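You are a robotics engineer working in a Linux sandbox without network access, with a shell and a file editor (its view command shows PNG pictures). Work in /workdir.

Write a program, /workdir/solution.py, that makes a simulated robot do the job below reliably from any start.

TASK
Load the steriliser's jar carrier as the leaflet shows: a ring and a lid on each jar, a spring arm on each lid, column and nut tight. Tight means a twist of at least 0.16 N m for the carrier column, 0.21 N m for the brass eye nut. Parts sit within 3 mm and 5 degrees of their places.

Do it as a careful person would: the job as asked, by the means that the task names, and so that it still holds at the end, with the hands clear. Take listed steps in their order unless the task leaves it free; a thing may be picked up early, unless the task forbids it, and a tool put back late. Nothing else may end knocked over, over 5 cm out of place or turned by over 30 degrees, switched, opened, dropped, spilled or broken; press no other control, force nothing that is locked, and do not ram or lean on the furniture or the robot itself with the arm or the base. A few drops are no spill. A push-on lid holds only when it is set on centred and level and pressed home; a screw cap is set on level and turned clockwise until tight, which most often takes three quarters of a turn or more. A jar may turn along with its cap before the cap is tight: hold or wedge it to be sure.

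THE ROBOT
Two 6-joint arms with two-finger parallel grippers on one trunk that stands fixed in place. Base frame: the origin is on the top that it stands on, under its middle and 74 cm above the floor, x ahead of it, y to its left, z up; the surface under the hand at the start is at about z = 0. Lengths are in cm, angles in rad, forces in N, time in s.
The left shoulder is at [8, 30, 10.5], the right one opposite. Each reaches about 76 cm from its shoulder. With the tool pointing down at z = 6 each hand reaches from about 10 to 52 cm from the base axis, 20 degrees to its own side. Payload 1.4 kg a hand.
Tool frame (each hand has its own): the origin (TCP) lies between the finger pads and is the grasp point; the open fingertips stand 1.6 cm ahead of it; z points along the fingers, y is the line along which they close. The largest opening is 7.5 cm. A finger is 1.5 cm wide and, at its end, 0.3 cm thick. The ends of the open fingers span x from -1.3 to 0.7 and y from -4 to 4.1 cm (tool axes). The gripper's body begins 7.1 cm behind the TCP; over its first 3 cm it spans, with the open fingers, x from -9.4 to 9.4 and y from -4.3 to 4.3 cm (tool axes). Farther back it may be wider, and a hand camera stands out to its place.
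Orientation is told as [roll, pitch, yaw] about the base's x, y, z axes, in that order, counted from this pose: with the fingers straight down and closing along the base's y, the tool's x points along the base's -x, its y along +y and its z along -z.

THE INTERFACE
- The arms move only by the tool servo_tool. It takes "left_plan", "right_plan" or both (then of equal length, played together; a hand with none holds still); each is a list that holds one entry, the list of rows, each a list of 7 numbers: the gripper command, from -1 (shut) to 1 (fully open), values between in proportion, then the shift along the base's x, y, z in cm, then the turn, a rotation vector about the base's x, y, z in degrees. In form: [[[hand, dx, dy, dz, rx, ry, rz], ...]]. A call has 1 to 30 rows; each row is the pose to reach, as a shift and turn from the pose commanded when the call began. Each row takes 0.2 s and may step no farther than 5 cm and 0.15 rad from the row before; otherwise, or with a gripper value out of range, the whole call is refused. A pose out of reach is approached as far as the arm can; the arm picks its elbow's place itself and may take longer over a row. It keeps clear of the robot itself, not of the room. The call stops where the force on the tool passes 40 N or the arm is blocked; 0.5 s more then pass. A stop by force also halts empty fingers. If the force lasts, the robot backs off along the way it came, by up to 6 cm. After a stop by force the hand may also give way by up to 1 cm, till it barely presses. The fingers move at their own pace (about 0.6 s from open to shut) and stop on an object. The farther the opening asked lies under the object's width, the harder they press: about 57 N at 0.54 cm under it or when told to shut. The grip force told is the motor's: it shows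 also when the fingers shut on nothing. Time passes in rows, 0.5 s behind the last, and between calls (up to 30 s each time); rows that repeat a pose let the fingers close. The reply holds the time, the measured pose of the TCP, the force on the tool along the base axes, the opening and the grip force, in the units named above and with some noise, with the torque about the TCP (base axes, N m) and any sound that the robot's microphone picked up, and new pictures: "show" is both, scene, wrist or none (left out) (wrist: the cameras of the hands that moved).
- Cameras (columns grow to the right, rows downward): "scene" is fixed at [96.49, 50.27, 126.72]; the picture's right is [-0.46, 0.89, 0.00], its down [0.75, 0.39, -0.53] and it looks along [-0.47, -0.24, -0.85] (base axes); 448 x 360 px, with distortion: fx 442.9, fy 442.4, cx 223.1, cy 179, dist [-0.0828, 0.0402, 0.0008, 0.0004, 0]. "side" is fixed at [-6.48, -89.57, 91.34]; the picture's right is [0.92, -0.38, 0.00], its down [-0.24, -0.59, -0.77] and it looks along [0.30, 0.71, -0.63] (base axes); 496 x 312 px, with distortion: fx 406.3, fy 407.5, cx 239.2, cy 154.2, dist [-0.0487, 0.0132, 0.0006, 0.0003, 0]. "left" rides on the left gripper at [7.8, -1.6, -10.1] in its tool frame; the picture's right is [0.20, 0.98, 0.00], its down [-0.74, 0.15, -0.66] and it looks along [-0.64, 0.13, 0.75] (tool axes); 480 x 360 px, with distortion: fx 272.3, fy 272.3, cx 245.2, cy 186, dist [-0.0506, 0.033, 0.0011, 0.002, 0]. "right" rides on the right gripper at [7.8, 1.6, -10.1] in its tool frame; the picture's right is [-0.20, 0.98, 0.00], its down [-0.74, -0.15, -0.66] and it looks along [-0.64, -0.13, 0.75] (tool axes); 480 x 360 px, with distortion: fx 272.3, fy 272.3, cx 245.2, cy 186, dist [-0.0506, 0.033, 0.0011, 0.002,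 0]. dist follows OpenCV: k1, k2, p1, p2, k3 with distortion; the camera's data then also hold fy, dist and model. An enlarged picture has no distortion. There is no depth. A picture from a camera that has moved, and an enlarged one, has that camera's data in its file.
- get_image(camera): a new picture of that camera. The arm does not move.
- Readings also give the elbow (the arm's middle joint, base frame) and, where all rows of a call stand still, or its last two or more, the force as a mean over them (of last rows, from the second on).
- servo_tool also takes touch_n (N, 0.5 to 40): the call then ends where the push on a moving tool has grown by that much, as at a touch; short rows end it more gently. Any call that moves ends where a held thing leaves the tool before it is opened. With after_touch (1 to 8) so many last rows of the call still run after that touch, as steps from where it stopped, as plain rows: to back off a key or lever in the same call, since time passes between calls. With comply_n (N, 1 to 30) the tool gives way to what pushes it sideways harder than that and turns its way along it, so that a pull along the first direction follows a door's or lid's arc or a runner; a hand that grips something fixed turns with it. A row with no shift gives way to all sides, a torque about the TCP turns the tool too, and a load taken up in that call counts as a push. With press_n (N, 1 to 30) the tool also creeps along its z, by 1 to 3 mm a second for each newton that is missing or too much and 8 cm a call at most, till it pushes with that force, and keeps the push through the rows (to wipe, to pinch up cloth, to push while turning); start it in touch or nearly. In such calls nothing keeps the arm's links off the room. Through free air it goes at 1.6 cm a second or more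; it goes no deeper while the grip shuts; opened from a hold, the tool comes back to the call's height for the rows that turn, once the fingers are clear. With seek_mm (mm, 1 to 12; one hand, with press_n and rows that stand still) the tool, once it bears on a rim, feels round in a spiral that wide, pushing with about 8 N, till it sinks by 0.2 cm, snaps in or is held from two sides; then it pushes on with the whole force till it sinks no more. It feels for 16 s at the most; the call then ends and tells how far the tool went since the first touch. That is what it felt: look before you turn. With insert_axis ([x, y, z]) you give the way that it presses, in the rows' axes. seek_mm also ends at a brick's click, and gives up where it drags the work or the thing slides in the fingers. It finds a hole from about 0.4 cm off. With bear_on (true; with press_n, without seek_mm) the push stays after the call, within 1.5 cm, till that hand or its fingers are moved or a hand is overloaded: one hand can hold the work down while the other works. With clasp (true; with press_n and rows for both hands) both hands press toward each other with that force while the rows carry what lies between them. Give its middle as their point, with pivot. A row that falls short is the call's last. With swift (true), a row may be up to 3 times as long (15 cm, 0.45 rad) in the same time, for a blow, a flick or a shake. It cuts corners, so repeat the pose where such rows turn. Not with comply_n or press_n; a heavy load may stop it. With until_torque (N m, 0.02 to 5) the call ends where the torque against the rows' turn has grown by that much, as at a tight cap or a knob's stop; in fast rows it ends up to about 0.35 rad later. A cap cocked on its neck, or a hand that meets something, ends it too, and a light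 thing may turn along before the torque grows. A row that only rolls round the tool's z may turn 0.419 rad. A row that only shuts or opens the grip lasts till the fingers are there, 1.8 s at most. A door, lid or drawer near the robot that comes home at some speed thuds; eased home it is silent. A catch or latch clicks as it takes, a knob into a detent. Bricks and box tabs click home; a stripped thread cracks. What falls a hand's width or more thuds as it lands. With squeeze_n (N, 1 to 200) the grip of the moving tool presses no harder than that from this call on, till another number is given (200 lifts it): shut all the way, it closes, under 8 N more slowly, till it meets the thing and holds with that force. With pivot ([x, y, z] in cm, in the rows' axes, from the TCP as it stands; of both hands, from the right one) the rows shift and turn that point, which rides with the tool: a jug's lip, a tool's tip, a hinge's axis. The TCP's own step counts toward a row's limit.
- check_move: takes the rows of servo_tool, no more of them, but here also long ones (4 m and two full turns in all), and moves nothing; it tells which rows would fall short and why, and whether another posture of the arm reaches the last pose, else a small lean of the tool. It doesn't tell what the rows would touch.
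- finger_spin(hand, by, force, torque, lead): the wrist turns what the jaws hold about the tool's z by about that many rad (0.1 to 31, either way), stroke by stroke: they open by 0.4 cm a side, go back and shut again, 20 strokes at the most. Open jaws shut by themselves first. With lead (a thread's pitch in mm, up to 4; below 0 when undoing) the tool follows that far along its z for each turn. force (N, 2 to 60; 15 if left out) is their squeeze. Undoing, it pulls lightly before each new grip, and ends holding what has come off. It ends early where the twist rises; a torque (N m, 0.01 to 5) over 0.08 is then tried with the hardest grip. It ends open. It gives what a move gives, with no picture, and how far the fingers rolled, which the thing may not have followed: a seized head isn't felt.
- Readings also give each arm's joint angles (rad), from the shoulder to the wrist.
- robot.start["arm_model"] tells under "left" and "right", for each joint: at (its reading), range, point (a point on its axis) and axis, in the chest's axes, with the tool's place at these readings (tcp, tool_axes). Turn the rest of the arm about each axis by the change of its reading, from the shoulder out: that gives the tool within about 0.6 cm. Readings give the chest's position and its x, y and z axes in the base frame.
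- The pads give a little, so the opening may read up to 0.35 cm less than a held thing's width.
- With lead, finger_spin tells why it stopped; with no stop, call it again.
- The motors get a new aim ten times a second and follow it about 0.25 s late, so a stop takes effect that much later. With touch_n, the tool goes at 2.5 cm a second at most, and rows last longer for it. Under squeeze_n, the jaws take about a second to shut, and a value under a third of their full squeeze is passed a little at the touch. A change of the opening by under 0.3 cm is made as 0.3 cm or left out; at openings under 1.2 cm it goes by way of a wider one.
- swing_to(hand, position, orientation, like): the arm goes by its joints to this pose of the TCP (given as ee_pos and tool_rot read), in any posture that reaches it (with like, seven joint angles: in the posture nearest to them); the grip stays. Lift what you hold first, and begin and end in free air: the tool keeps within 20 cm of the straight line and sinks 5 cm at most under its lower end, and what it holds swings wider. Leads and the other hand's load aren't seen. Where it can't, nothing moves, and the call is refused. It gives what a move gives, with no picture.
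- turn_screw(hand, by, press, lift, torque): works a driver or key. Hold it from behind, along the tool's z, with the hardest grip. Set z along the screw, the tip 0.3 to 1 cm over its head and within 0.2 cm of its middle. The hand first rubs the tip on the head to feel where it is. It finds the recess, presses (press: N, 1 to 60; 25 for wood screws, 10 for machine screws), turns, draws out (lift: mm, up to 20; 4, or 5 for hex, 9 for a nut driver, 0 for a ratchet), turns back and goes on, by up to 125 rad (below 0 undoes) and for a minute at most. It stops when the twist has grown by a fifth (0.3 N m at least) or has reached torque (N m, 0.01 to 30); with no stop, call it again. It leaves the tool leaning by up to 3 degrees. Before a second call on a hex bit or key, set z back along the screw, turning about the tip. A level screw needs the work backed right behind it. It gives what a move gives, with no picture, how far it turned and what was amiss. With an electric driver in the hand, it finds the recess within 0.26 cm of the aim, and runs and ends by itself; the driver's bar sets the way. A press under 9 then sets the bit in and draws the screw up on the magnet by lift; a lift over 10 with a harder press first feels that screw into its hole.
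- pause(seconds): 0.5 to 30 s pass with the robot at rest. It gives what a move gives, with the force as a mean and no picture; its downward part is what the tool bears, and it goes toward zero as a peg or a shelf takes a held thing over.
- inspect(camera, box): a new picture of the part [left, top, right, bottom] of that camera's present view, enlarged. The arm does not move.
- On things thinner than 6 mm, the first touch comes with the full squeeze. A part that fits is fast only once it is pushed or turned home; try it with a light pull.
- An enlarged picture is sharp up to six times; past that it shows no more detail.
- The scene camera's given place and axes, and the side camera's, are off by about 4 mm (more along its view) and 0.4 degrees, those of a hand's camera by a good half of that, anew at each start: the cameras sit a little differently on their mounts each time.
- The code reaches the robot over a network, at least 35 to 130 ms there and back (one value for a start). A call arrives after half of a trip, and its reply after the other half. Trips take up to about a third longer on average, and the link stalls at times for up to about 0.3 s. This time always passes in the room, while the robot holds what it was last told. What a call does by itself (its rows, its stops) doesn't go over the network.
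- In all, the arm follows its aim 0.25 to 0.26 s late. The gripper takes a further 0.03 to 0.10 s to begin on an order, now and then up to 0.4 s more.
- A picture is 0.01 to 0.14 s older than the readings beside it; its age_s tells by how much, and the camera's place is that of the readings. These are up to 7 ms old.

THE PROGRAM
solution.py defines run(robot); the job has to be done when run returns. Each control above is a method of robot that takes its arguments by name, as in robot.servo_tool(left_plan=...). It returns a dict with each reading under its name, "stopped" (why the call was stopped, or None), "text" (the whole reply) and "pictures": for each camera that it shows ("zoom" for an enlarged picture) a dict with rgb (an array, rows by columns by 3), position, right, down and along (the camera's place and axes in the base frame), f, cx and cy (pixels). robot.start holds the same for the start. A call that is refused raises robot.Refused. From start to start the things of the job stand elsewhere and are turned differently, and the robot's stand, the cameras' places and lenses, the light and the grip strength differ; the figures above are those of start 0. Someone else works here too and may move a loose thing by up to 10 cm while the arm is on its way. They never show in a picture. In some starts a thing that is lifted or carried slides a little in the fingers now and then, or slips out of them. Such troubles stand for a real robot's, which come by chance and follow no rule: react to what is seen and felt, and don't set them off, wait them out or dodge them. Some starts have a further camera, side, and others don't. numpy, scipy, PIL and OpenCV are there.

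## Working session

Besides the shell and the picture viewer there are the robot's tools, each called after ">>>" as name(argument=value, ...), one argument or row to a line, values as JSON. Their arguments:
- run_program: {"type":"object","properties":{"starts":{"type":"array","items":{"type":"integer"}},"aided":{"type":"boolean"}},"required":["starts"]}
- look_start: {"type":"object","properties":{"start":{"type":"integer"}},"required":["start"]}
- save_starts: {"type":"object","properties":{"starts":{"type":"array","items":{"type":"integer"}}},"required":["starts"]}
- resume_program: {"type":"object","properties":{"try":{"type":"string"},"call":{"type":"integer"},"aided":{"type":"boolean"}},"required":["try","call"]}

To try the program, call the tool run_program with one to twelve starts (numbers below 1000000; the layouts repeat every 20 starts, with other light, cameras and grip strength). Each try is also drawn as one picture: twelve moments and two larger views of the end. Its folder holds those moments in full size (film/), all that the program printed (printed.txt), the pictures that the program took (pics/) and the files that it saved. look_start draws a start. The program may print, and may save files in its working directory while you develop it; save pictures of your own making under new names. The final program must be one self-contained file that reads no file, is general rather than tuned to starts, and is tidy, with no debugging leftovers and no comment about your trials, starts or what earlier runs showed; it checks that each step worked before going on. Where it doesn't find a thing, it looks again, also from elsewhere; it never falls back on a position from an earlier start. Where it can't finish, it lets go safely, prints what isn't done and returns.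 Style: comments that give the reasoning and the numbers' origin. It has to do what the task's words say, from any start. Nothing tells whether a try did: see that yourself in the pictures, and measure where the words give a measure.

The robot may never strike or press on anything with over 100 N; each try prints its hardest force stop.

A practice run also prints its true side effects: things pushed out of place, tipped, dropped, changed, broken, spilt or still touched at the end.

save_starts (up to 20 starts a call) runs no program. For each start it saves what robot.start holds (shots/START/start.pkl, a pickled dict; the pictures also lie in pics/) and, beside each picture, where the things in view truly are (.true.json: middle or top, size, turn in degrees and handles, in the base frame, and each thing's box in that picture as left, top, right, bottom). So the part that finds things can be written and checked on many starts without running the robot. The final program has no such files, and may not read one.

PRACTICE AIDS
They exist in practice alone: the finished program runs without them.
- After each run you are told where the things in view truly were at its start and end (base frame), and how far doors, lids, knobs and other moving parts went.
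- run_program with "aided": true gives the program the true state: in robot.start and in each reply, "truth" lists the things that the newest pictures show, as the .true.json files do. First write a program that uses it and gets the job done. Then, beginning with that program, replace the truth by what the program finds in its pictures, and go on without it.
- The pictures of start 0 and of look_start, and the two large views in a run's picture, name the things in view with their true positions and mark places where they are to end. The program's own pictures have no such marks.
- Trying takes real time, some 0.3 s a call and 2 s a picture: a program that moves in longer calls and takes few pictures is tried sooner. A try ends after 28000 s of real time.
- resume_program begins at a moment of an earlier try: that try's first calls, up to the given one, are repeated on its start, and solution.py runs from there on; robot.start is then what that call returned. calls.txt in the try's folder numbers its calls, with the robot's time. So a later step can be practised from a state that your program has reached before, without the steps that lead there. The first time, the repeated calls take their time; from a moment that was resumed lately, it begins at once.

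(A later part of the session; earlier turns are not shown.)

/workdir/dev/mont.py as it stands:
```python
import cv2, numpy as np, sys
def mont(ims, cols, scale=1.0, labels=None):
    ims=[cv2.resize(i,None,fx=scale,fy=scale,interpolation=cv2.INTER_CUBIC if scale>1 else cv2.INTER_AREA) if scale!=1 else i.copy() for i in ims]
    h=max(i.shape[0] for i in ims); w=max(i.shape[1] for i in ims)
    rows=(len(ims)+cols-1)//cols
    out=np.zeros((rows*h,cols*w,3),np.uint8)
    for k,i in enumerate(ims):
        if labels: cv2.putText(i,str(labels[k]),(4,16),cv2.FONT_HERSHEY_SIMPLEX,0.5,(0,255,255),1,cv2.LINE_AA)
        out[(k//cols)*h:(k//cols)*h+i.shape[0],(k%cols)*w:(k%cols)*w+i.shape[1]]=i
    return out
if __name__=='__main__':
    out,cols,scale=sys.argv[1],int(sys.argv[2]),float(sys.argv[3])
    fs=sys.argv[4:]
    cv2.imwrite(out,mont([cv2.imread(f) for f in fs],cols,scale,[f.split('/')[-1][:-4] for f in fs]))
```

View /workdir/v/a.png

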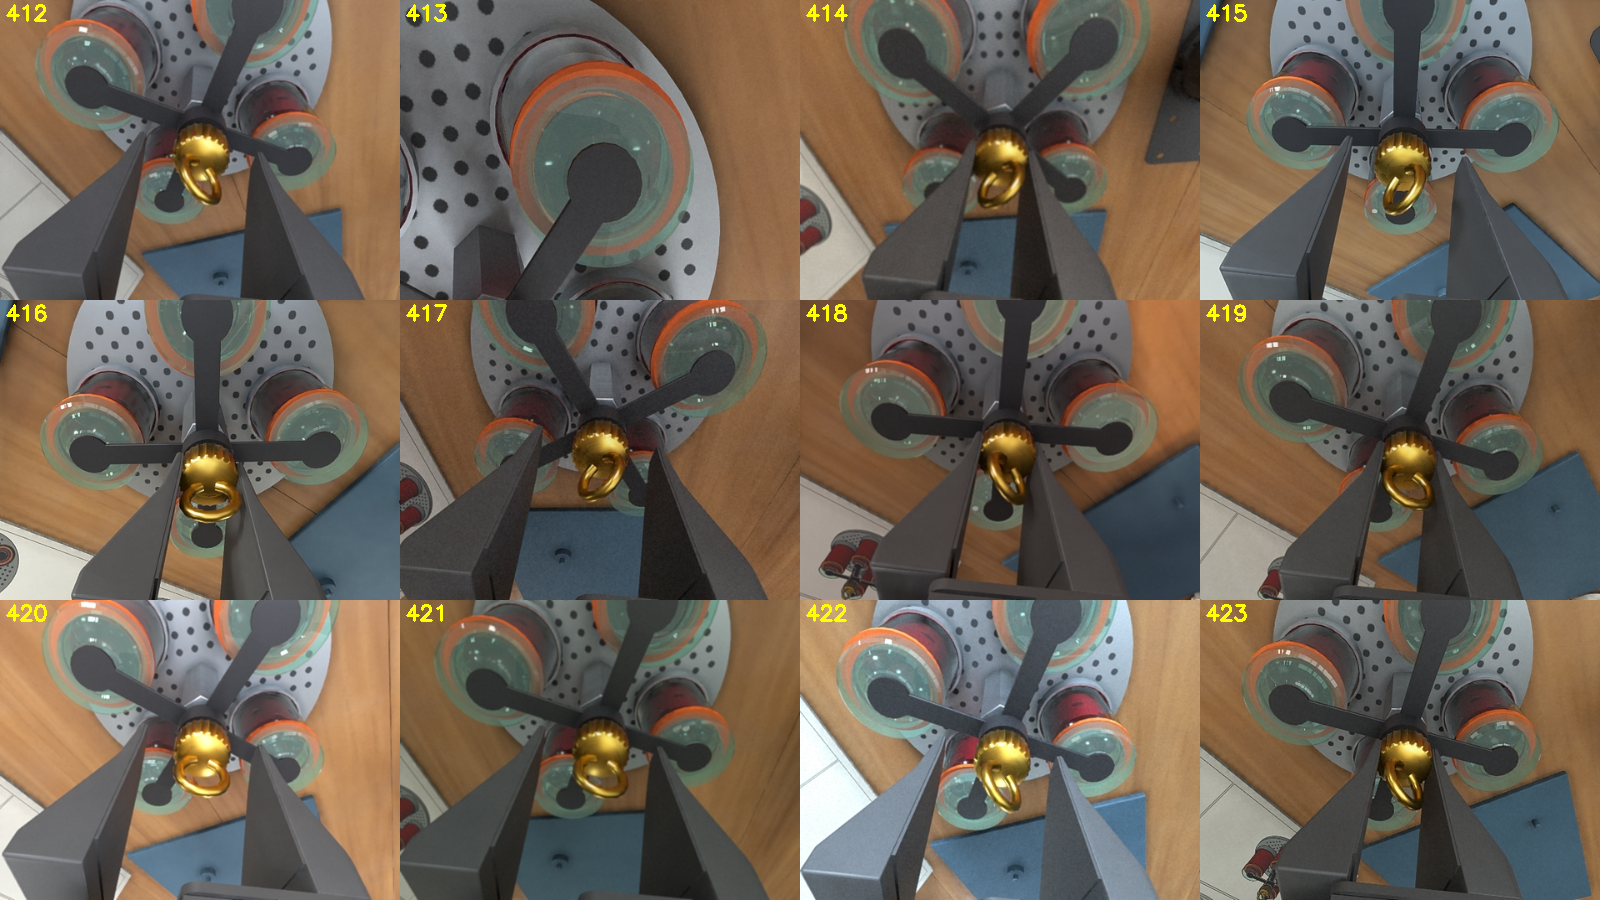

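View /workdir/runs/071_start418/film.png

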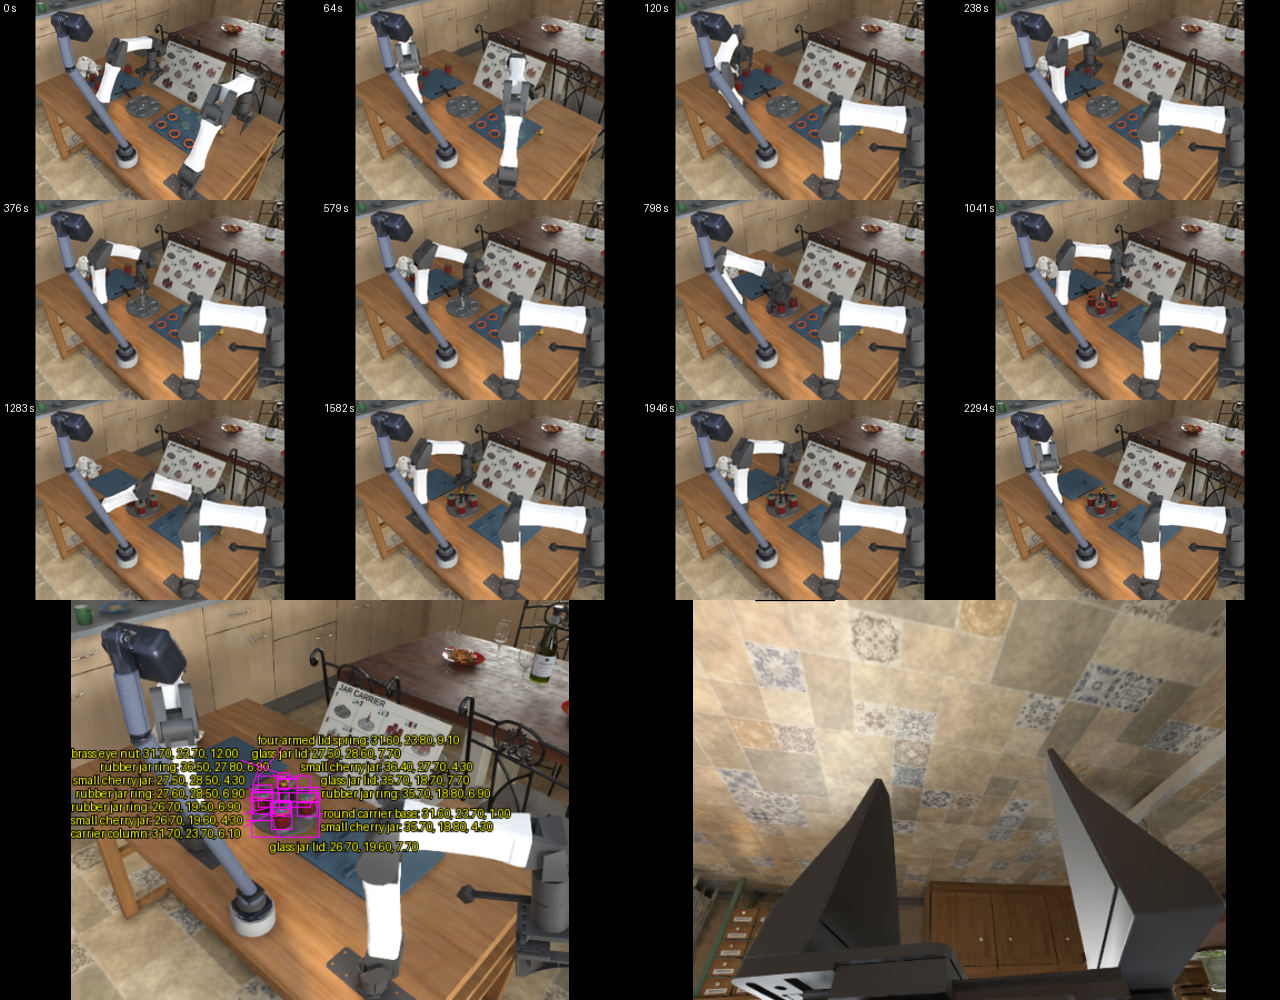

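>>> run_program(
  starts=[424,425,426,427,428,429,430,431,445,447,448,450],
)

```text
start 424: the program ran to its end; ended at 1897 s after 1007 calls; force stops 0; side effects: none; picture: runs/072_start424/film.png
truly, at the start (base frame, cm): round carrier base middle [30.9, 32.6, 1.0], turned -7.0 degrees; small cherry jar middle [9.9, 64.4, 3.5], turned -107.0 degrees; rubber jar ring middle [20.9, 8.9, 1.8], turned -85.0 degrees; glass jar lid middle [30.8, -1.4, 1.5], turned 27.0 degrees; small cherry jar middle [22.6, 60.8, 4.3], turned 77.0 degrees; rubber jar ring middle [21.8, -0.6, 1.8], turned -85.0 degrees; glass jar lid middle [31.1, -11.2, 1.5], turned -112.0 degrees; small cherry jar middle [32.7, 68.3, 4.3], turned 5.0 degrees; rubber jar ring middle [22.6, -10.0, 1.8], turned -85.0 degrees; glass jar lid middle [40.4, 12.6, 1.5], turned 81.0 degrees; small cherry jar middle [44.1, 70.5, 4.3], turned 18.0 degrees; rubber jar ring middle [29.9, 9.7, 1.8], turned -85.0 degrees; glass jar lid middle [44.0, 0.5, 1.5], turned 29.0 degrees; four-armed lid spring middle [36.7, 51.1, 1.5], turned -16.0 degrees; carrier column middle [14.6, 56.9, 1.5], turned -139.0 degrees; brass eye nut middle [40.6, -13.0, 2.2], turned 52.0 degrees
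truly, at the end (base frame, cm): round carrier base middle [31.1, 32.6, 1.0], turned -7.0 degrees; small cherry jar middle [36.2, 36.5, 4.3], turned 159.0 degrees; rubber jar ring middle [36.1, 36.6, 6.9], turned 14.0 degrees; glass jar lid middle [34.9, 27.5, 7.7], turned 5.0 degrees; small cherry jar middle [35.0, 27.6, 4.3], turned 178.0 degrees; rubber jar ring middle [27.4, 37.8, 6.9], turned 2.0 degrees; glass jar lid middle [27.2, 37.7, 7.7], turned -119.0 degrees; small cherry jar middle [27.3, 37.7, 4.3], turned -79.0 degrees; rubber jar ring middle [26.1, 28.7, 6.9], turned 8.0 degrees; glass jar lid middle [36.2, 36.6, 7.7], turned -96.0 degrees; small cherry jar middle [26.1, 28.7, 4.3], turned 25.0 degrees; rubber jar ring middle [35.1, 27.6, 6.9], turned -148.0 degrees; glass jar lid middle [26.0, 28.6, 7.7], turned 57.0 degrees; four-armed lid spring middle [31.1, 32.6, 9.1], turned -53.0 degrees; carrier column middle [31.1, 32.7, 6.1], turned 37.0 degrees; brass eye nut middle [31.1, 32.7, 12.0], turned 16.0 degrees
the ring is not where it was
The carrier is loaded.

start 425: the program ran to its end; ended at 1959 s after 1036 calls; force stops 0; side effects: none; picture: runs/072_start425/film.png
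truly, at the start (base frame, cm): round carrier base middle [27.5, 29.6, 1.0], turned -89.0 degrees; small cherry jar middle [1.1, 64.2, 3.5], turned -106.0 degrees; rubber jar ring middle [21.7, 12.7, 1.8], turned -91.0 degrees; glass jar lid middle [28.7, 1.3, 1.5], turned -180.0 degrees; small cherry jar middle [12.6, 62.6, 3.5], turned 12.0 degrees; rubber jar ring middle [21.5, 3.2, 1.8], turned -91.0 degrees; glass jar lid middle [34.2, -10.4, 1.5], turned 144.0 degrees; small cherry jar middle [30.8, 70.5, 4.3], turned -90.0 degrees; rubber jar ring middle [21.4, -6.3, 1.8], turned -91.0 degrees; glass jar lid middle [39.7, 12.4, 1.5], turned -91.0 degrees; small cherry jar middle [39.8, 70.5, 4.3], turned -90.0 degrees; rubber jar ring middle [30.7, 12.5, 1.8], turned -91.0 degrees; glass jar lid middle [45.3, -3.9, 1.2], turned 73.0 degrees; four-armed lid spring middle [33.6, 46.5, 1.5], turned 75.0 degrees; carrier column middle [12.8, 49.5, 1.4], turned 91.0 degrees; brass eye nut middle [38.2, -3.6, 2.2], turned 24.0 degrees
truly, at the end (base frame, cm): round carrier base middle [27.6, 29.6, 1.0], turned -89.0 degrees; small cherry jar middle [32.0, 34.1, 4.3], turned 60.0 degrees; rubber jar ring middle [32.3, 25.3, 6.9], turned -163.0 degrees; glass jar lid middle [32.2, 25.2, 7.7], turned -168.0 degrees; small cherry jar middle [32.2, 25.2, 4.3], turned 106.0 degrees; rubber jar ring middle [23.2, 25.0, 6.9], turned -31.0 degrees; glass jar lid middle [23.1, 25.0, 7.7], turned 176.0 degrees; small cherry jar middle [23.1, 25.1, 4.3], turned -101.0 degrees; rubber jar ring middle [23.0, 34.1, 6.9], turned 2.0 degrees; glass jar lid middle [31.9, 34.1, 7.7], turned -76.0 degrees; small cherry jar middle [22.9, 34.1, 4.3], turned 177.0 degrees; rubber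 jar ring middle [32.0, 34.2, 6.9], turned -150.0 degrees; glass jar lid middle [22.9, 34.1, 7.7], turned 59.0 degrees; four-armed lid spring middle [27.6, 29.7, 9.1], turned 136.0 degrees; carrier column middle [27.6, 29.6, 6.1], turned -134.0 degrees; brass eye nut middle [27.6, 29.6, 12.0], turned -18.0 degrees
the jar is not where it was
the spring is not where it was
The carrier is loaded.

start 426: the program ran to its end; ended at 1875 s after 949 calls; force stops 0; side effects: none; picture: runs/072_start426/film.png
truly, at the start (base frame, cm): round carrier base middle [32.6, 12.2, 1.0], turned -92.0 degrees; small cherry jar middle [28.4, 53.8, 4.3], turned -169.0 degrees; rubber jar ring middle [27.4, -7.2, 1.8], turned -89.0 degrees; glass jar lid middle [35.9, -15.2, 1.5], turned -127.0 degrees; small cherry jar middle [21.3, 44.9, 3.9], turned 3.0 degrees; rubber jar ring middle [27.5, -16.7, 1.8], turned -89.0 degrees; glass jar lid middle [36.5, -30.2, 1.5], turned -85.0 degrees; small cherry jar middle [39.7, 48.8, 4.3], turned 14.0 degrees; rubber jar ring middle [27.7, -26.2, 1.8], turned -89.0 degrees; glass jar lid middle [47.5, -9.7, 1.5], turned -92.0 degrees; small cherry jar middle [47.8, 54.5, 4.3], turned -176.0 degrees; rubber jar ring middle [36.4, -7.1, 1.8], turned -89.0 degrees; glass jar lid middle [45.5, -16.4, 1.5], turned -89.0 degrees; four-armed lid spring middle [37.4, 29.3, 1.4], turned 104.0 degrees; carrier column middle [21.2, 31.8, 1.4], turned 126.0 degrees; brass eye nut middle [45.2, -33.2, 1.4], turned -99.0 degrees
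truly, at the end (base frame, cm): round carrier base middle [32.7, 12.2, 1.0], turned -92.0 degrees; small cherry jar middle [37.4, 16.5, 4.3], turned -38.0 degrees; rubber jar ring middle [37.1, 7.5, 6.9], turned 118.0 degrees; glass jar lid middle [36.9, 7.5, 7.7], turned -159.0 degrees; small cherry jar middle [37.0, 7.5, 4.3], turned -14.0 degrees; rubber jar ring middle [27.9, 7.8, 6.9], turned -77.0 degrees; glass jar lid middle [28.4, 16.9, 7.7], turned 78.0 degrees; small cherry jar middle [28.0, 7.8, 4.3], turned -60.0 degrees; rubber jar ring middle [28.5, 16.8, 6.9], turned 28.0 degrees; glass jar lid middle [37.5, 16.6, 7.7], turned -127.0 degrees; small cherry jar middle [28.4, 16.9, 4.3], turned 76.0 degrees; rubber jar ring middle [37.5, 16.5, 6.9], turned 118.0 degrees; glass jar lid middle [27.9, 7.8, 7.7], turned -93.0 degrees; four-armed lid spring middle [32.7, 12.3, 9.1], turned 133.0 degrees; carrier column middle [32.7, 12.2, 6.1], turned 59.0 degrees; brass eye nut middle [32.7, 12.2, 12.0], turned 4.0 degrees
The carrier is loaded.

start 427: the program ran to its end; ended at 2155 s after 1088 calls; force stops 0; side effects: none; picture: runs/072_start427/film.png
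truly, at the start (base frame, cm): round carrier base middle [25.5, 21.5, 1.0], turned 179.0 degrees; small cherry jar middle [10.1, 67.3, 3.5], turned 81.0 degrees; rubber jar ring middle [26.8, 4.0, 1.8], turned -90.0 degrees; glass jar lid middle [36.8, -3.8, 1.5], turned 79.0 degrees; small cherry jar middle [25.4, 55.9, 4.3], turned 118.0 degrees; rubber jar ring middle [26.8, -5.5, 1.8], turned -90.0 degrees; glass jar lid middle [35.8, -15.0, 1.5], turned -90.0 degrees; small cherry jar middle [36.5, 64.8, 4.3], turned -90.0 degrees; rubber jar ring middle [26.8, -15.0, 1.8], turned -90.0 degrees; glass jar lid middle [44.8, 4.0, 1.5], turned -90.0 degrees; small cherry jar middle [47.4, 57.1, 4.3], turned -162.0 degrees; rubber jar ring middle [35.8, 4.0, 1.8], turned -90.0 degrees; glass jar lid middle [49.8, -8.0, 1.3], turned -55.0 degrees; four-armed lid spring middle [39.2, 42.8, 1.8], turned -3.0 degrees; carrier column middle [21.6, 43.9, 1.9], turned 120.0 degrees; brass eye nut middle [45.6, -20.8, 1.4], turned -150.0 degrees
truly, at the end (base frame, cm): round carrier base middle [25.5, 21.5, 1.0], turned 179.0 degrees; small cherry jar middle [30.1, 26.0, 4.3], turned -9.0 degrees; rubber jar ring middle [30.1, 17.0, 6.9], turned -16.0 degrees; glass jar lid middle [30.0, 17.0, 7.7], turned 108.0 degrees; small cherry jar middle [30.0, 17.0, 4.3], turned 69.0 degrees; rubber jar ring middle [21.0, 16.9, 6.9], turned 137.0 degrees; glass jar lid middle [20.9, 17.0, 7.7], turned 15.0 degrees; small cherry jar middle [20.9, 17.0, 4.3], turned 144.0 degrees; rubber jar ring middle [21.1, 26.0, 6.9], turned -71.0 degrees; glass jar lid middle [30.0, 25.9, 7.7], turned -45.0 degrees; small cherry jar middle [21.0, 26.1, 4.3], turned 101.0 degrees; rubber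 jar ring middle [30.1, 25.9, 6.9], turned 93.0 degrees; glass jar lid middle [21.0, 26.0, 7.7], turned 20.0 degrees; four-armed lid spring middle [25.6, 21.5, 9.1], turned 46.0 degrees; carrier column middle [25.5, 21.5, 6.1], turned 30.0 degrees; brass eye nut middle [25.5, 21.5, 12.0], turned 16.0 degrees
the ring is not where it was
the eye nut is not where it was
The carrier is loaded.

start 428: the program ran to its end; ended at 4277 s after 2246 calls; force stops 0; side effects: none; picture: runs/072_start428/film.png
truly, at the start (base frame, cm): round carrier base middle [29.8, 23.0, 1.0], turned 8.0 degrees; small cherry jar middle [14.9, 69.0, 3.5], turned 68.0 degrees; rubber jar ring middle [26.8, 4.0, 1.8], turned -90.0 degrees; glass jar lid middle [35.3, -3.5, 1.5], turned 11.0 degrees; small cherry jar middle [23.8, 42.3, 4.3], turned -116.0 degrees; rubber jar ring middle [26.8, -5.5, 1.8], turned -90.0 degrees; glass jar lid middle [40.8, -18.7, 1.5], turned -172.0 degrees; small cherry jar middle [35.8, 65.5, 4.3], turned -90.0 degrees; rubber jar ring middle [26.8, -15.0, 1.8], turned -90.0 degrees; glass jar lid middle [47.4, 6.3, 1.5], turned -2.0 degrees; small cherry jar middle [47.3, 67.9, 4.3], turned 167.0 degrees; rubber jar ring middle [35.8, 4.0, 1.8], turned -90.0 degrees; glass jar lid middle [44.8, -5.5, 1.5], turned -90.0 degrees; four-armed lid spring middle [40.8, 46.1, 1.5], turned 70.0 degrees; carrier column middle [18.5, 53.8, 1.4], turned -135.0 degrees; brass eye nut middle [42.6, -11.9, 2.2], turned 155.0 degrees
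truly, at the end (base frame, cm): round carrier base middle [29.9, 23.0, 1.0], turned 8.0 degrees; small cherry jar middle [33.9, 28.1, 4.3], turned -104.0 degrees; rubber jar ring middle [35.1, 19.0, 7.0], turned -55.0 degrees; glass jar lid middle [35.3, -3.5, 1.5], turned 11.0 degrees; small cherry jar middle [35.0, 19.1, 4.3], turned 36.0 degrees; rubber jar ring middle [33.9, 28.1, 7.0], turned 111.0 degrees; glass jar lid middle [40.8, -18.7, 1.5], turned -172.0 degrees; small cherry jar middle [26.1, 18.0, 4.3], turned 111.0 degrees; rubber jar ring middle [26.2, 18.1, 7.0], turned 167.0 degrees; glass jar lid middle [47.4, 6.3, 1.5], turned -2.0 degrees; small cherry jar middle [24.8, 26.9, 4.3], turned 65.0 degrees; rubber jar ring middle [33.8, 22.6, 3.5], turned -128.0 degrees; glass jar lid middle [44.8, -5.5, 1.5], turned -90.0 degrees; four-armed lid spring middle [40.8, 46.1, 1.5], turned 70.0 degrees; carrier column middle [29.9, 23.0, 6.1], turned -132.0 degrees; brass eye nut middle [42.4, -11.8, 2.2], turned 155.0 degrees
the ring is not where it was
the ring is not where it was
the ring is not where it was
the ring is not where it was
no hand can get the ring to its place
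no hand can get the ring to its place
no hand can get the ring to its place
no hand can get the ring to its place
no hand can get the ring to its place
Not done: no hand can get the ring to its place
Not on the carrier: ring (1 of 4)
Not on the carrier: lid (4 of 4)
Not on the carrier: eye nut (1 of 1)
Not on the carrier: spring (1 of 1)

start 429: the program ran to its end; ended at 2006 s after 1030 calls; force stops 0; side effects: none; picture: runs/072_start429/film.png
truly, at the start (base frame, cm): round carrier base middle [28.1, 14.2, 1.0], turned 167.0 degrees; small cherry jar middle [24.9, 55.8, 4.3], turned 4.0 degrees; rubber jar ring middle [27.9, -6.0, 1.8], turned -91.0 degrees; glass jar lid middle [36.6, -15.7, 1.5], turned -91.0 degrees; small cherry jar middle [17.3, 33.1, 3.5], turned 140.0 degrees; rubber jar ring middle [27.6, -15.5, 1.8], turned -91.0 degrees; glass jar lid middle [38.9, -23.6, 1.5], turned 13.0 degrees; small cherry jar middle [35.8, 55.5, 4.3], turned -90.0 degrees; rubber jar ring middle [27.4, -25.0, 1.8], turned -91.0 degrees; glass jar lid middle [45.9, -6.4, 1.5], turned -91.0 degrees; small cherry jar middle [44.8, 55.5, 4.3], turned -90.0 degrees; rubber jar ring middle [36.9, -6.2, 1.8], turned -91.0 degrees; glass jar lid middle [44.2, -15.4, 1.5], turned 99.0 degrees; four-armed lid spring middle [40.3, 40.0, 2.5], turned -45.0 degrees; carrier column middle [25.2, 40.7, 2.0], turned 109.0 degrees; brass eye nut middle [45.3, -33.6, 1.4], turned 98.0 degrees
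truly, at the end (base frame, cm): round carrier base middle [28.1, 14.3, 1.0], turned 167.0 degrees; small cherry jar middle [33.5, 17.6, 4.3], turned 137.0 degrees; rubber jar ring middle [31.4, 9.0, 6.9], turned 46.0 degrees; glass jar lid middle [33.4, 17.6, 7.7], turned -60.0 degrees; small cherry jar middle [31.5, 9.0, 4.3], turned -57.0 degrees; rubber jar ring middle [22.8, 11.0, 6.9], turned -7.0 degrees; glass jar lid middle [24.7, 19.7, 7.7], turned 91.0 degrees; small cherry jar middle [22.7, 11.0, 4.3], turned 123.0 degrees; rubber jar ring middle [24.7, 19.6, 6.9], turned -104.0 degrees; glass jar lid middle [31.4, 9.0, 7.7], turned 179.0 degrees; small cherry jar middle [24.8, 19.7, 4.3], turned 147.0 degrees; rubber jar ring middle [33.4, 17.6, 6.9], turned -113.0 degrees; glass jar lid middle [22.7, 11.1, 7.7], turned 130.0 degrees; four-armed lid spring middle [28.1, 14.2, 9.1], turned -149.0 degrees; carrier column middle [28.1, 14.3, 6.1], turned -105.0 degrees; brass eye nut middle [28.1, 14.3, 12.0], turned -13.0 degrees
the jar is not where it was
the eye nut is not where it was
The carrier is loaded.

start 430: the program ran to its end; ended at 1941 s after 1022 calls; force stops 0; side effects: none; picture: runs/072_start430/film.png
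truly, at the start (base frame, cm): round carrier base middle [25.8, 24.6, 1.0], turned -95.0 degrees; small cherry jar middle [19.2, 65.9, 4.3], turned 12.0 degrees; rubber jar ring middle [21.7, 3.8, 1.8], turned -94.0 degrees; glass jar lid middle [30.0, -6.3, 1.5], turned -94.0 degrees; small cherry jar middle [21.8, 56.5, 4.3], turned -90.0 degrees; rubber jar ring middle [21.0, -5.7, 1.8], turned -94.0 degrees; glass jar lid middle [29.0, -19.2, 1.5], turned 147.0 degrees; small cherry jar middle [27.5, 64.6, 4.3], turned 130.0 degrees; rubber jar ring middle [20.4, -15.2, 1.8], turned -94.0 degrees; glass jar lid middle [39.6, 2.5, 1.5], turned -94.0 degrees; small cherry jar middle [39.8, 65.5, 4.3], turned -90.0 degrees; rubber jar ring middle [30.7, 3.1, 1.8], turned -94.0 degrees; glass jar lid middle [40.8, -10.6, 1.5], turned 0.0 degrees; four-armed lid spring middle [35.3, 40.6, 1.5], turned 52.0 degrees; carrier column middle [8.2, 47.5, 1.4], turned 177.0 degrees; brass eye nut middle [41.8, -18.0, 2.2], turned 99.0 degrees
truly, at the end (base frame, cm): round carrier base middle [25.9, 24.6, 1.0], turned -95.0 degrees; small cherry jar middle [30.7, 28.7, 4.3], turned -161.0 degrees; rubber jar ring middle [30.2, 19.6, 6.9], turned -65.0 degrees; glass jar lid middle [30.8, 28.8, 7.7], turned -68.0 degrees; small cherry jar middle [30.1, 19.7, 4.3], turned -51.0 degrees; rubber jar ring middle [21.1, 20.5, 6.9], turned 131.0 degrees; glass jar lid middle [21.7, 29.4, 7.7], turned -162.0 degrees; small cherry jar middle [21.0, 20.5, 4.3], turned 52.0 degrees; rubber jar ring middle [21.7, 29.4, 6.9], turned -61.0 degrees; glass jar lid middle [30.1, 19.6, 7.7], turned -26.0 degrees; small cherry jar middle [21.7, 29.4, 4.3], turned -160.0 degrees;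 rubber jar ring middle [30.8, 28.8, 6.9], turned -7.0 degrees; glass jar lid middle [21.0, 20.5, 7.7], turned 58.0 degrees; four-armed lid spring middle [25.9, 24.4, 9.1], turned 41.0 degrees; carrier column middle [25.9, 24.5, 6.1], turned -24.0 degrees; brass eye nut middle [25.9, 24.5, 12.0], turned -86.0 degrees
The carrier is loaded.

start 431: the program ran to its end; ended at 1905 s after 969 calls; force stops 0; side effects: none; picture: runs/072_start431/film.png
truly, at the start (base frame, cm): round carrier base middle [27.2, 13.9, 1.0], turned -177.0 degrees; small cherry jar middle [23.8, 48.8, 4.3], turned -122.0 degrees; rubber jar ring middle [26.8, -6.0, 1.8], turned -90.0 degrees; glass jar lid middle [35.8, -15.5, 1.5], turned -90.0 degrees; small cherry jar middle [17.6, 32.1, 3.5], turned -98.0 degrees; rubber jar ring middle [26.8, -15.5, 1.8], turned -90.0 degrees; glass jar lid middle [41.6, -26.1, 1.5], turned -137.0 degrees; small cherry jar middle [39.4, 56.3, 4.3], turned 159.0 degrees; rubber jar ring middle [26.8, -25.0, 1.8], turned -90.0 degrees; glass jar lid middle [44.8, -6.0, 1.5], turned -90.0 degrees; small cherry jar middle [48.3, 56.3, 4.3], turned 46.0 degrees; rubber jar ring middle [35.8, -6.0, 1.8], turned -90.0 degrees; glass jar lid middle [47.3, -14.2, 1.5], turned 28.0 degrees; four-armed lid spring middle [41.0, 35.5, 2.1], turned -96.0 degrees; carrier column middle [26.5, 32.2, 2.2], turned 110.0 degrees; brass eye nut middle [50.5, -27.9, 1.4], turned -4.0 degrees
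truly, at the end (base frame, cm): round carrier base middle [27.2, 14.0, 1.0], turned -178.0 degrees; small cherry jar middle [31.6, 18.7, 4.3], turned -44.0 degrees; rubber jar ring middle [32.0, 9.6, 6.9], turned 103.0 degrees; glass jar lid middle [31.6, 18.7, 7.7], turned -42.0 degrees; small cherry jar middle [32.0, 9.6, 4.3], turned -139.0 degrees; rubber jar ring middle [22.8, 9.2, 6.9], turned -78.0 degrees; glass jar lid middle [22.5, 18.2, 7.7], turned -178.0 degrees; small cherry jar middle [22.9, 9.3, 4.3], turned 14.0 degrees; rubber jar ring middle [22.6, 18.1, 6.9], turned 27.0 degrees; glass jar lid middle [32.0, 9.6, 7.7], turned -135.0 degrees; small cherry jar middle [22.6, 18.2, 4.3], turned -59.0 degrees; rubber jar ring middle [31.7, 18.6, 6.9], turned 61.0 degrees; glass jar lid middle [22.8, 9.3, 7.7], turned 91.0 degrees; four-armed lid spring middle [27.2, 13.9, 9.1], turned -42.0 degrees; carrier column middle [27.2, 14.0, 6.1], turned 108.0 degrees; brass eye nut middle [27.2, 14.0, 12.0], turned -56.0 degrees
The carrier is loaded.

start 445: the program ran to its end; ended at 1772 s after 940 calls; force stops 0; side effects: none; picture: runs/072_start445/film.png
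truly, at the start (base frame, cm): round carrier base middle [27.5, 29.6, 1.0], turned -89.0 degrees; small cherry jar middle [1.1, 64.2, 3.5], turned -106.0 degrees; rubber jar ring middle [21.7, 12.7, 1.8], turned -91.0 degrees; glass jar lid middle [28.7, 1.3, 1.5], turned -180.0 degrees; small cherry jar middle [12.6, 62.6, 3.5], turned 12.0 degrees; rubber jar ring middle [21.5, 3.2, 1.8], turned -91.0 degrees; glass jar lid middle [34.2, -10.4, 1.5], turned 144.0 degrees; small cherry jar middle [30.8, 70.5, 4.3], turned -90.0 degrees; rubber jar ring middle [21.4, -6.3, 1.8], turned -91.0 degrees; glass jar lid middle [39.7, 12.4, 1.5], turned -91.0 degrees; small cherry jar middle [39.8, 70.5, 4.3], turned -90.0 degrees; rubber jar ring middle [30.7, 12.5, 1.8], turned -91.0 degrees; glass jar lid middle [45.3, -3.9, 1.2], turned 73.0 degrees; four-armed lid spring middle [33.6, 46.5, 1.5], turned 75.0 degrees; carrier column middle [12.8, 49.5, 1.4], turned 91.0 degrees; brass eye nut middle [38.2, -3.6, 2.2], turned 24.0 degrees
truly, at the end (base frame, cm): round carrier base middle [27.6, 29.7, 1.0], turned -90.0 degrees; small cherry jar middle [32.2, 34.2, 4.3], turned 146.0 degrees; rubber jar ring middle [32.3, 25.3, 6.9], turned -58.0 degrees; glass jar lid middle [32.2, 25.2, 7.7], turned -150.0 degrees; small cherry jar middle [32.3, 25.2, 4.3], turned 102.0 degrees; rubber jar ring middle [23.3, 25.0, 6.9], turned -51.0 degrees; glass jar lid middle [23.2, 25.0, 7.7], turned -172.0 degrees; small cherry jar middle [23.2, 25.1, 4.3], turned -157.0 degrees; rubber jar ring middle [23.2, 34.0, 6.9], turned 35.0 degrees; glass jar lid middle [32.2, 34.1, 7.7], turned 118.0 degrees; small cherry jar middle [23.1, 34.1, 4.3], turned -166.0 degrees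; rubber jar ring middle [32.2, 34.2, 6.9], turned 148.0 degrees; glass jar lid middle [23.1, 34.0, 7.7], turned 130.0 degrees; four-armed lid spring middle [27.7, 29.6, 9.1], turned 47.0 degrees; carrier column middle [27.6, 29.7, 6.1], turned -94.0 degrees; brass eye nut middle [27.6, 29.7, 12.0], turned -75.0 degrees
The carrier is loaded.

start 447: the program ran to its end; ended at 1955 s after 1009 calls; force stops 0; side effects: none; picture: runs/072_start447/film.png
truly, at the start (base frame, cm): round carrier base middle [25.5, 21.5, 1.0], turned 179.0 degrees; small cherry jar middle [10.1, 67.3, 3.5], turned 81.0 degrees; rubber jar ring middle [26.8, 4.0, 1.8], turned -90.0 degrees; glass jar lid middle [36.8, -3.8, 1.5], turned 79.0 degrees; small cherry jar middle [25.4, 55.9, 4.3], turned 118.0 degrees; rubber jar ring middle [26.8, -5.5, 1.8], turned -90.0 degrees; glass jar lid middle [35.8, -15.0, 1.5], turned -90.0 degrees; small cherry jar middle [36.5, 64.8, 4.3], turned -90.0 degrees; rubber jar ring middle [26.8, -15.0, 1.8], turned -90.0 degrees; glass jar lid middle [44.8, 4.0, 1.5], turned -90.0 degrees; small cherry jar middle [47.4, 57.1, 4.3], turned -162.0 degrees; rubber jar ring middle [35.8, 4.0, 1.8], turned -90.0 degrees; glass jar lid middle [49.8, -8.0, 1.3], turned -55.0 degrees; four-armed lid spring middle [39.2, 42.8, 1.8], turned -3.0 degrees; carrier column middle [21.6, 43.9, 1.9], turned 120.0 degrees; brass eye nut middle [45.6, -20.8, 1.4], turned -150.0 degrees
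truly, at the end (base frame, cm): round carrier base middle [25.6, 21.5, 1.0], turned 179.0 degrees; small cherry jar middle [30.1, 25.9, 4.3], turned 158.0 degrees; rubber jar ring middle [30.2, 16.8, 6.9], turned 88.0 degrees; glass jar lid middle [30.1, 16.9, 7.7], turned 107.0 degrees; small cherry jar middle [30.1, 16.9, 4.3], turned 58.0 degrees; rubber jar ring middle [21.1, 16.9, 6.9], turned 104.0 degrees; glass jar lid middle [21.0, 17.0, 7.7], turned -61.0 degrees; small cherry jar middle [21.0, 17.0, 4.3], turned 180.0 degrees; rubber jar ring middle [21.2, 25.9, 6.9], turned 24.0 degrees; glass jar lid middle [30.2, 25.9, 7.7], turned -32.0 degrees; small cherry jar middle [21.1, 26.0, 4.3], turned 106.0 degrees; rubber jar ring middle [30.2, 25.9, 6.9], turned 116.0 degrees; glass jar lid middle [21.1, 26.0, 7.7], turned -76.0 degrees; four-armed lid spring middle [25.7, 21.4, 9.1], turned 45.0 degrees; carrier column middle [25.6, 21.4, 6.1], turned -31.0 degrees; brass eye nut middle [25.6, 21.4, 12.0], turned -122.0 degrees
the lid is not where it was
The carrier is loaded.

start 448: the program ran to its end; ended at 2039 s after 1071 calls; force stops 0; side effects: none; picture: runs/072_start448/film.png
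truly, at the start (base frame, cm): round carrier base middle [29.8, 23.0, 1.0], turned 8.0 degrees; small cherry jar middle [14.9, 69.0, 3.5], turned 68.0 degrees; rubber jar ring middle [26.8, 4.0, 1.8], turned -90.0 degrees; glass jar lid middle [35.3, -3.5, 1.5], turned 11.0 degrees; small cherry jar middle [23.8, 42.3, 4.3], turned -116.0 degrees; rubber jar ring middle [26.8, -5.5, 1.8], turned -90.0 degrees; glass jar lid middle [40.8, -18.7, 1.5], turned -172.0 degrees; small cherry jar middle [35.8, 65.5, 4.3], turned -90.0 degrees; rubber jar ring middle [26.8, -15.0, 1.8], turned -90.0 degrees; glass jar lid middle [47.4, 6.3, 1.5], turned -2.0 degrees; small cherry jar middle [47.3, 67.9, 4.3], turned 167.0 degrees; rubber jar ring middle [35.8, 4.0, 1.8], turned -90.0 degrees; glass jar lid middle [44.8, -5.5, 1.5], turned -90.0 degrees; four-armed lid spring middle [40.8, 46.1, 1.5], turned 70.0 degrees; carrier column middle [18.5, 53.8, 1.4], turned -135.0 degrees; brass eye nut middle [42.6, -11.9, 2.2], turned 155.0 degrees
truly, at the end (base frame, cm): round carrier base middle [29.8, 23.0, 1.0], turned 8.0 degrees; small cherry jar middle [33.7, 28.1, 4.3], turned -106.0 degrees; rubber jar ring middle [34.9, 19.0, 6.9], turned -120.0 degrees; glass jar lid middle [34.8, 19.1, 7.7], turned 62.0 degrees; small cherry jar middle [34.8, 19.1, 4.3], turned -62.0 degrees; rubber jar ring middle [25.9, 17.8, 6.9], turned 48.0 degrees; glass jar lid middle [24.7, 26.9, 7.7], turned -136.0 degrees; small cherry jar middle [25.9, 17.9, 4.3], turned 155.0 degrees; rubber jar ring middle [24.8, 26.9, 6.9], turned 51.0 degrees; glass jar lid middle [33.8, 28.2, 7.7], turned 18.0 degrees; small cherry jar middle [24.7, 26.9, 4.3], turned 81.0 degrees; rubber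 jar ring middle [33.8, 28.1, 6.9], turned -2.0 degrees; glass jar lid middle [25.9, 17.8, 7.7], turned -9.0 degrees; four-armed lid spring middle [29.8, 23.0, 9.1], turned -37.0 degrees; carrier column middle [29.8, 23.0, 6.1], turned 7.0 degrees; brass eye nut middle [29.8, 23.0, 12.0], turned -123.0 degrees
the left arm cannot reach along its way
The carrier is loaded.

start 450: the program ran to its end; ended at 1993 s after 1039 calls; force stops 0; side effects: none; picture: runs/072_start450/film.png
truly, at the start (base frame, cm): round carrier base middle [25.8, 24.6, 1.0], turned -95.0 degrees; small cherry jar middle [19.2, 65.9, 4.3], turned 12.0 degrees; rubber jar ring middle [21.7, 3.8, 1.8], turned -94.0 degrees; glass jar lid middle [30.0, -6.3, 1.5], turned -94.0 degrees; small cherry jar middle [21.8, 56.5, 4.3], turned -90.0 degrees; rubber jar ring middle [21.0, -5.7, 1.8], turned -94.0 degrees; glass jar lid middle [29.0, -19.2, 1.5], turned 147.0 degrees; small cherry jar middle [27.5, 64.6, 4.3], turned 130.0 degrees; rubber jar ring middle [20.4, -15.2, 1.8], turned -94.0 degrees; glass jar lid middle [39.6, 2.5, 1.5], turned -94.0 degrees; small cherry jar middle [39.8, 65.5, 4.3], turned -90.0 degrees; rubber jar ring middle [30.7, 3.1, 1.8], turned -94.0 degrees; glass jar lid middle [40.8, -10.6, 1.5], turned 0.0 degrees; four-armed lid spring middle [35.3, 40.6, 1.5], turned 52.0 degrees; carrier column middle [8.2, 47.5, 1.4], turned 177.0 degrees; brass eye nut middle [41.8, -18.0, 2.2], turned 99.0 degrees
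truly, at the end (base frame, cm): round carrier base middle [25.8, 24.6, 1.0], turned -95.0 degrees; small cherry jar middle [30.0, 19.7, 4.3], turned 113.0 degrees; rubber jar ring middle [30.0, 19.6, 6.9], turned -46.0 degrees; glass jar lid middle [30.6, 28.6, 7.7], turned -39.0 degrees; small cherry jar middle [30.7, 28.6, 4.3], turned -171.0 degrees; rubber jar ring middle [20.9, 20.5, 6.9], turned -77.0 degrees; glass jar lid middle [21.7, 29.6, 7.7], turned 153.0 degrees; small cherry jar middle [20.9, 20.5, 4.3], turned 66.0 degrees; rubber jar ring middle [21.7, 29.4, 6.9], turned 3.0 degrees; glass jar lid middle [30.0, 19.6, 7.7], turned -74.0 degrees; small cherry jar middle [21.7, 29.5, 4.3], turned -173.0 degrees; rubber jar ring middle [30.7, 28.6, 6.9], turned 52.0 degrees; glass jar lid middle [20.8, 20.5, 7.7], turned 60.0 degrees; four-armed lid spring middle [25.7, 24.6, 9.1], turned -49.0 degrees; carrier column middle [25.8, 24.6, 6.1], turned 159.0 degrees; brass eye nut middle [25.8, 24.6, 12.0], turned 50.0 degrees
the column is not where it was
the eye nut is not where it was
The carrier is loaded.
```

```bash
cd /workdir; cmp solution.py bak/final_v2.py && echo same; cat dev/pv.py; ls runs/072_start428/pics/*.png | wc -l; ls runs/072_start428/pics/ | grep png | sort -n | awk -F_ '$1>430 && $1<720' | tr '\n' ' '
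```

```text
same
import sys,glob,cv2,os
sys.path.insert(0,'/workdir/dev')
from mont import mont
run=sorted(glob.glob('/workdir/runs/%s*'%sys.argv[1]))[-1]; a,b,step=map(int,sys.argv[2:5]); cols=int(sys.argv[5]) if len(sys.argv)>5 else 6
fs=sorted((int(os.path.basename(f).split('_')[0]),f) for f in glob.glob(run+'/pics/*.png'))
fs=[f for f in fs if a<=f[0]<=b][::step]
w=1500//cols
cv2.imwrite('/workdir/v/a.png',mont([cv2.resize(cv2.imread(f),(w,w*3//4),interpolation=cv2.INTER_AREA) for _,f in fs],cols,1.0,[str(n) for n,_ in fs]))
892
439_zoom.png 440_zoom.png 445_zoom.png 448_zoom.png 452_zoom.png 458_zoom.png 462_zoom.png 463_zoom.png 473_zoom.png 474_zoom.png 477_zoom.png 480_zoom.png 485_zoom.png 489_zoom.png 490_zoom.png 491_zoom.png 501_zoom.png 502_zoom.png 506_zoom.png 508_zoom.png 514_zoom.png 518_left.png 521_left.png 524_left.png 526_left.png 528_left.png 531_zoom.png 533_zoom.png 535_zoom.png 538_left.png 540_left.png 542_left.png 544_left.png 546_left.png 549_left.png 551_left.png 553_left.png 555_left.png 557_left.png 561_right.png 563_right.png 565_right.png 567_right.png 569_right.png 571_right.png 573_right.png 575_right.png 577_right.png 579_right.png 585_left.png 587_left.png 589_left.png 592_left.png 594_left.png 596_zoom.png 598_zoom.png 601_left.png 603_left.png 605_left.png 607_left.png 609_left.png 612_left.png 614_left.png 616_left.png 618_left.png 621_left.png 625_right.png 627_right.png 629_right.png 631_right.png 633_right.png 635_right.png 637_right.png 639_right.png 641_right.png 643_right.png 649_left.png 651_left.png 653_left.png 655_left.png 657_left.png 660_zoom.png 662_zoom.png 665_left.png 667_left.png 669_left.png 671_left.png 673_left.png 675_left.png 678_left.png 680_left.png 682_left.png 684_left.png 688_right.png 690_right.png 692_right.png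 694_right.png 696_right.png 698_right.png 700_right.png 702_right.png 704_right.png 706_right.png 711_zoom.png 714_left.png 716_left.png 718_left.png 
```

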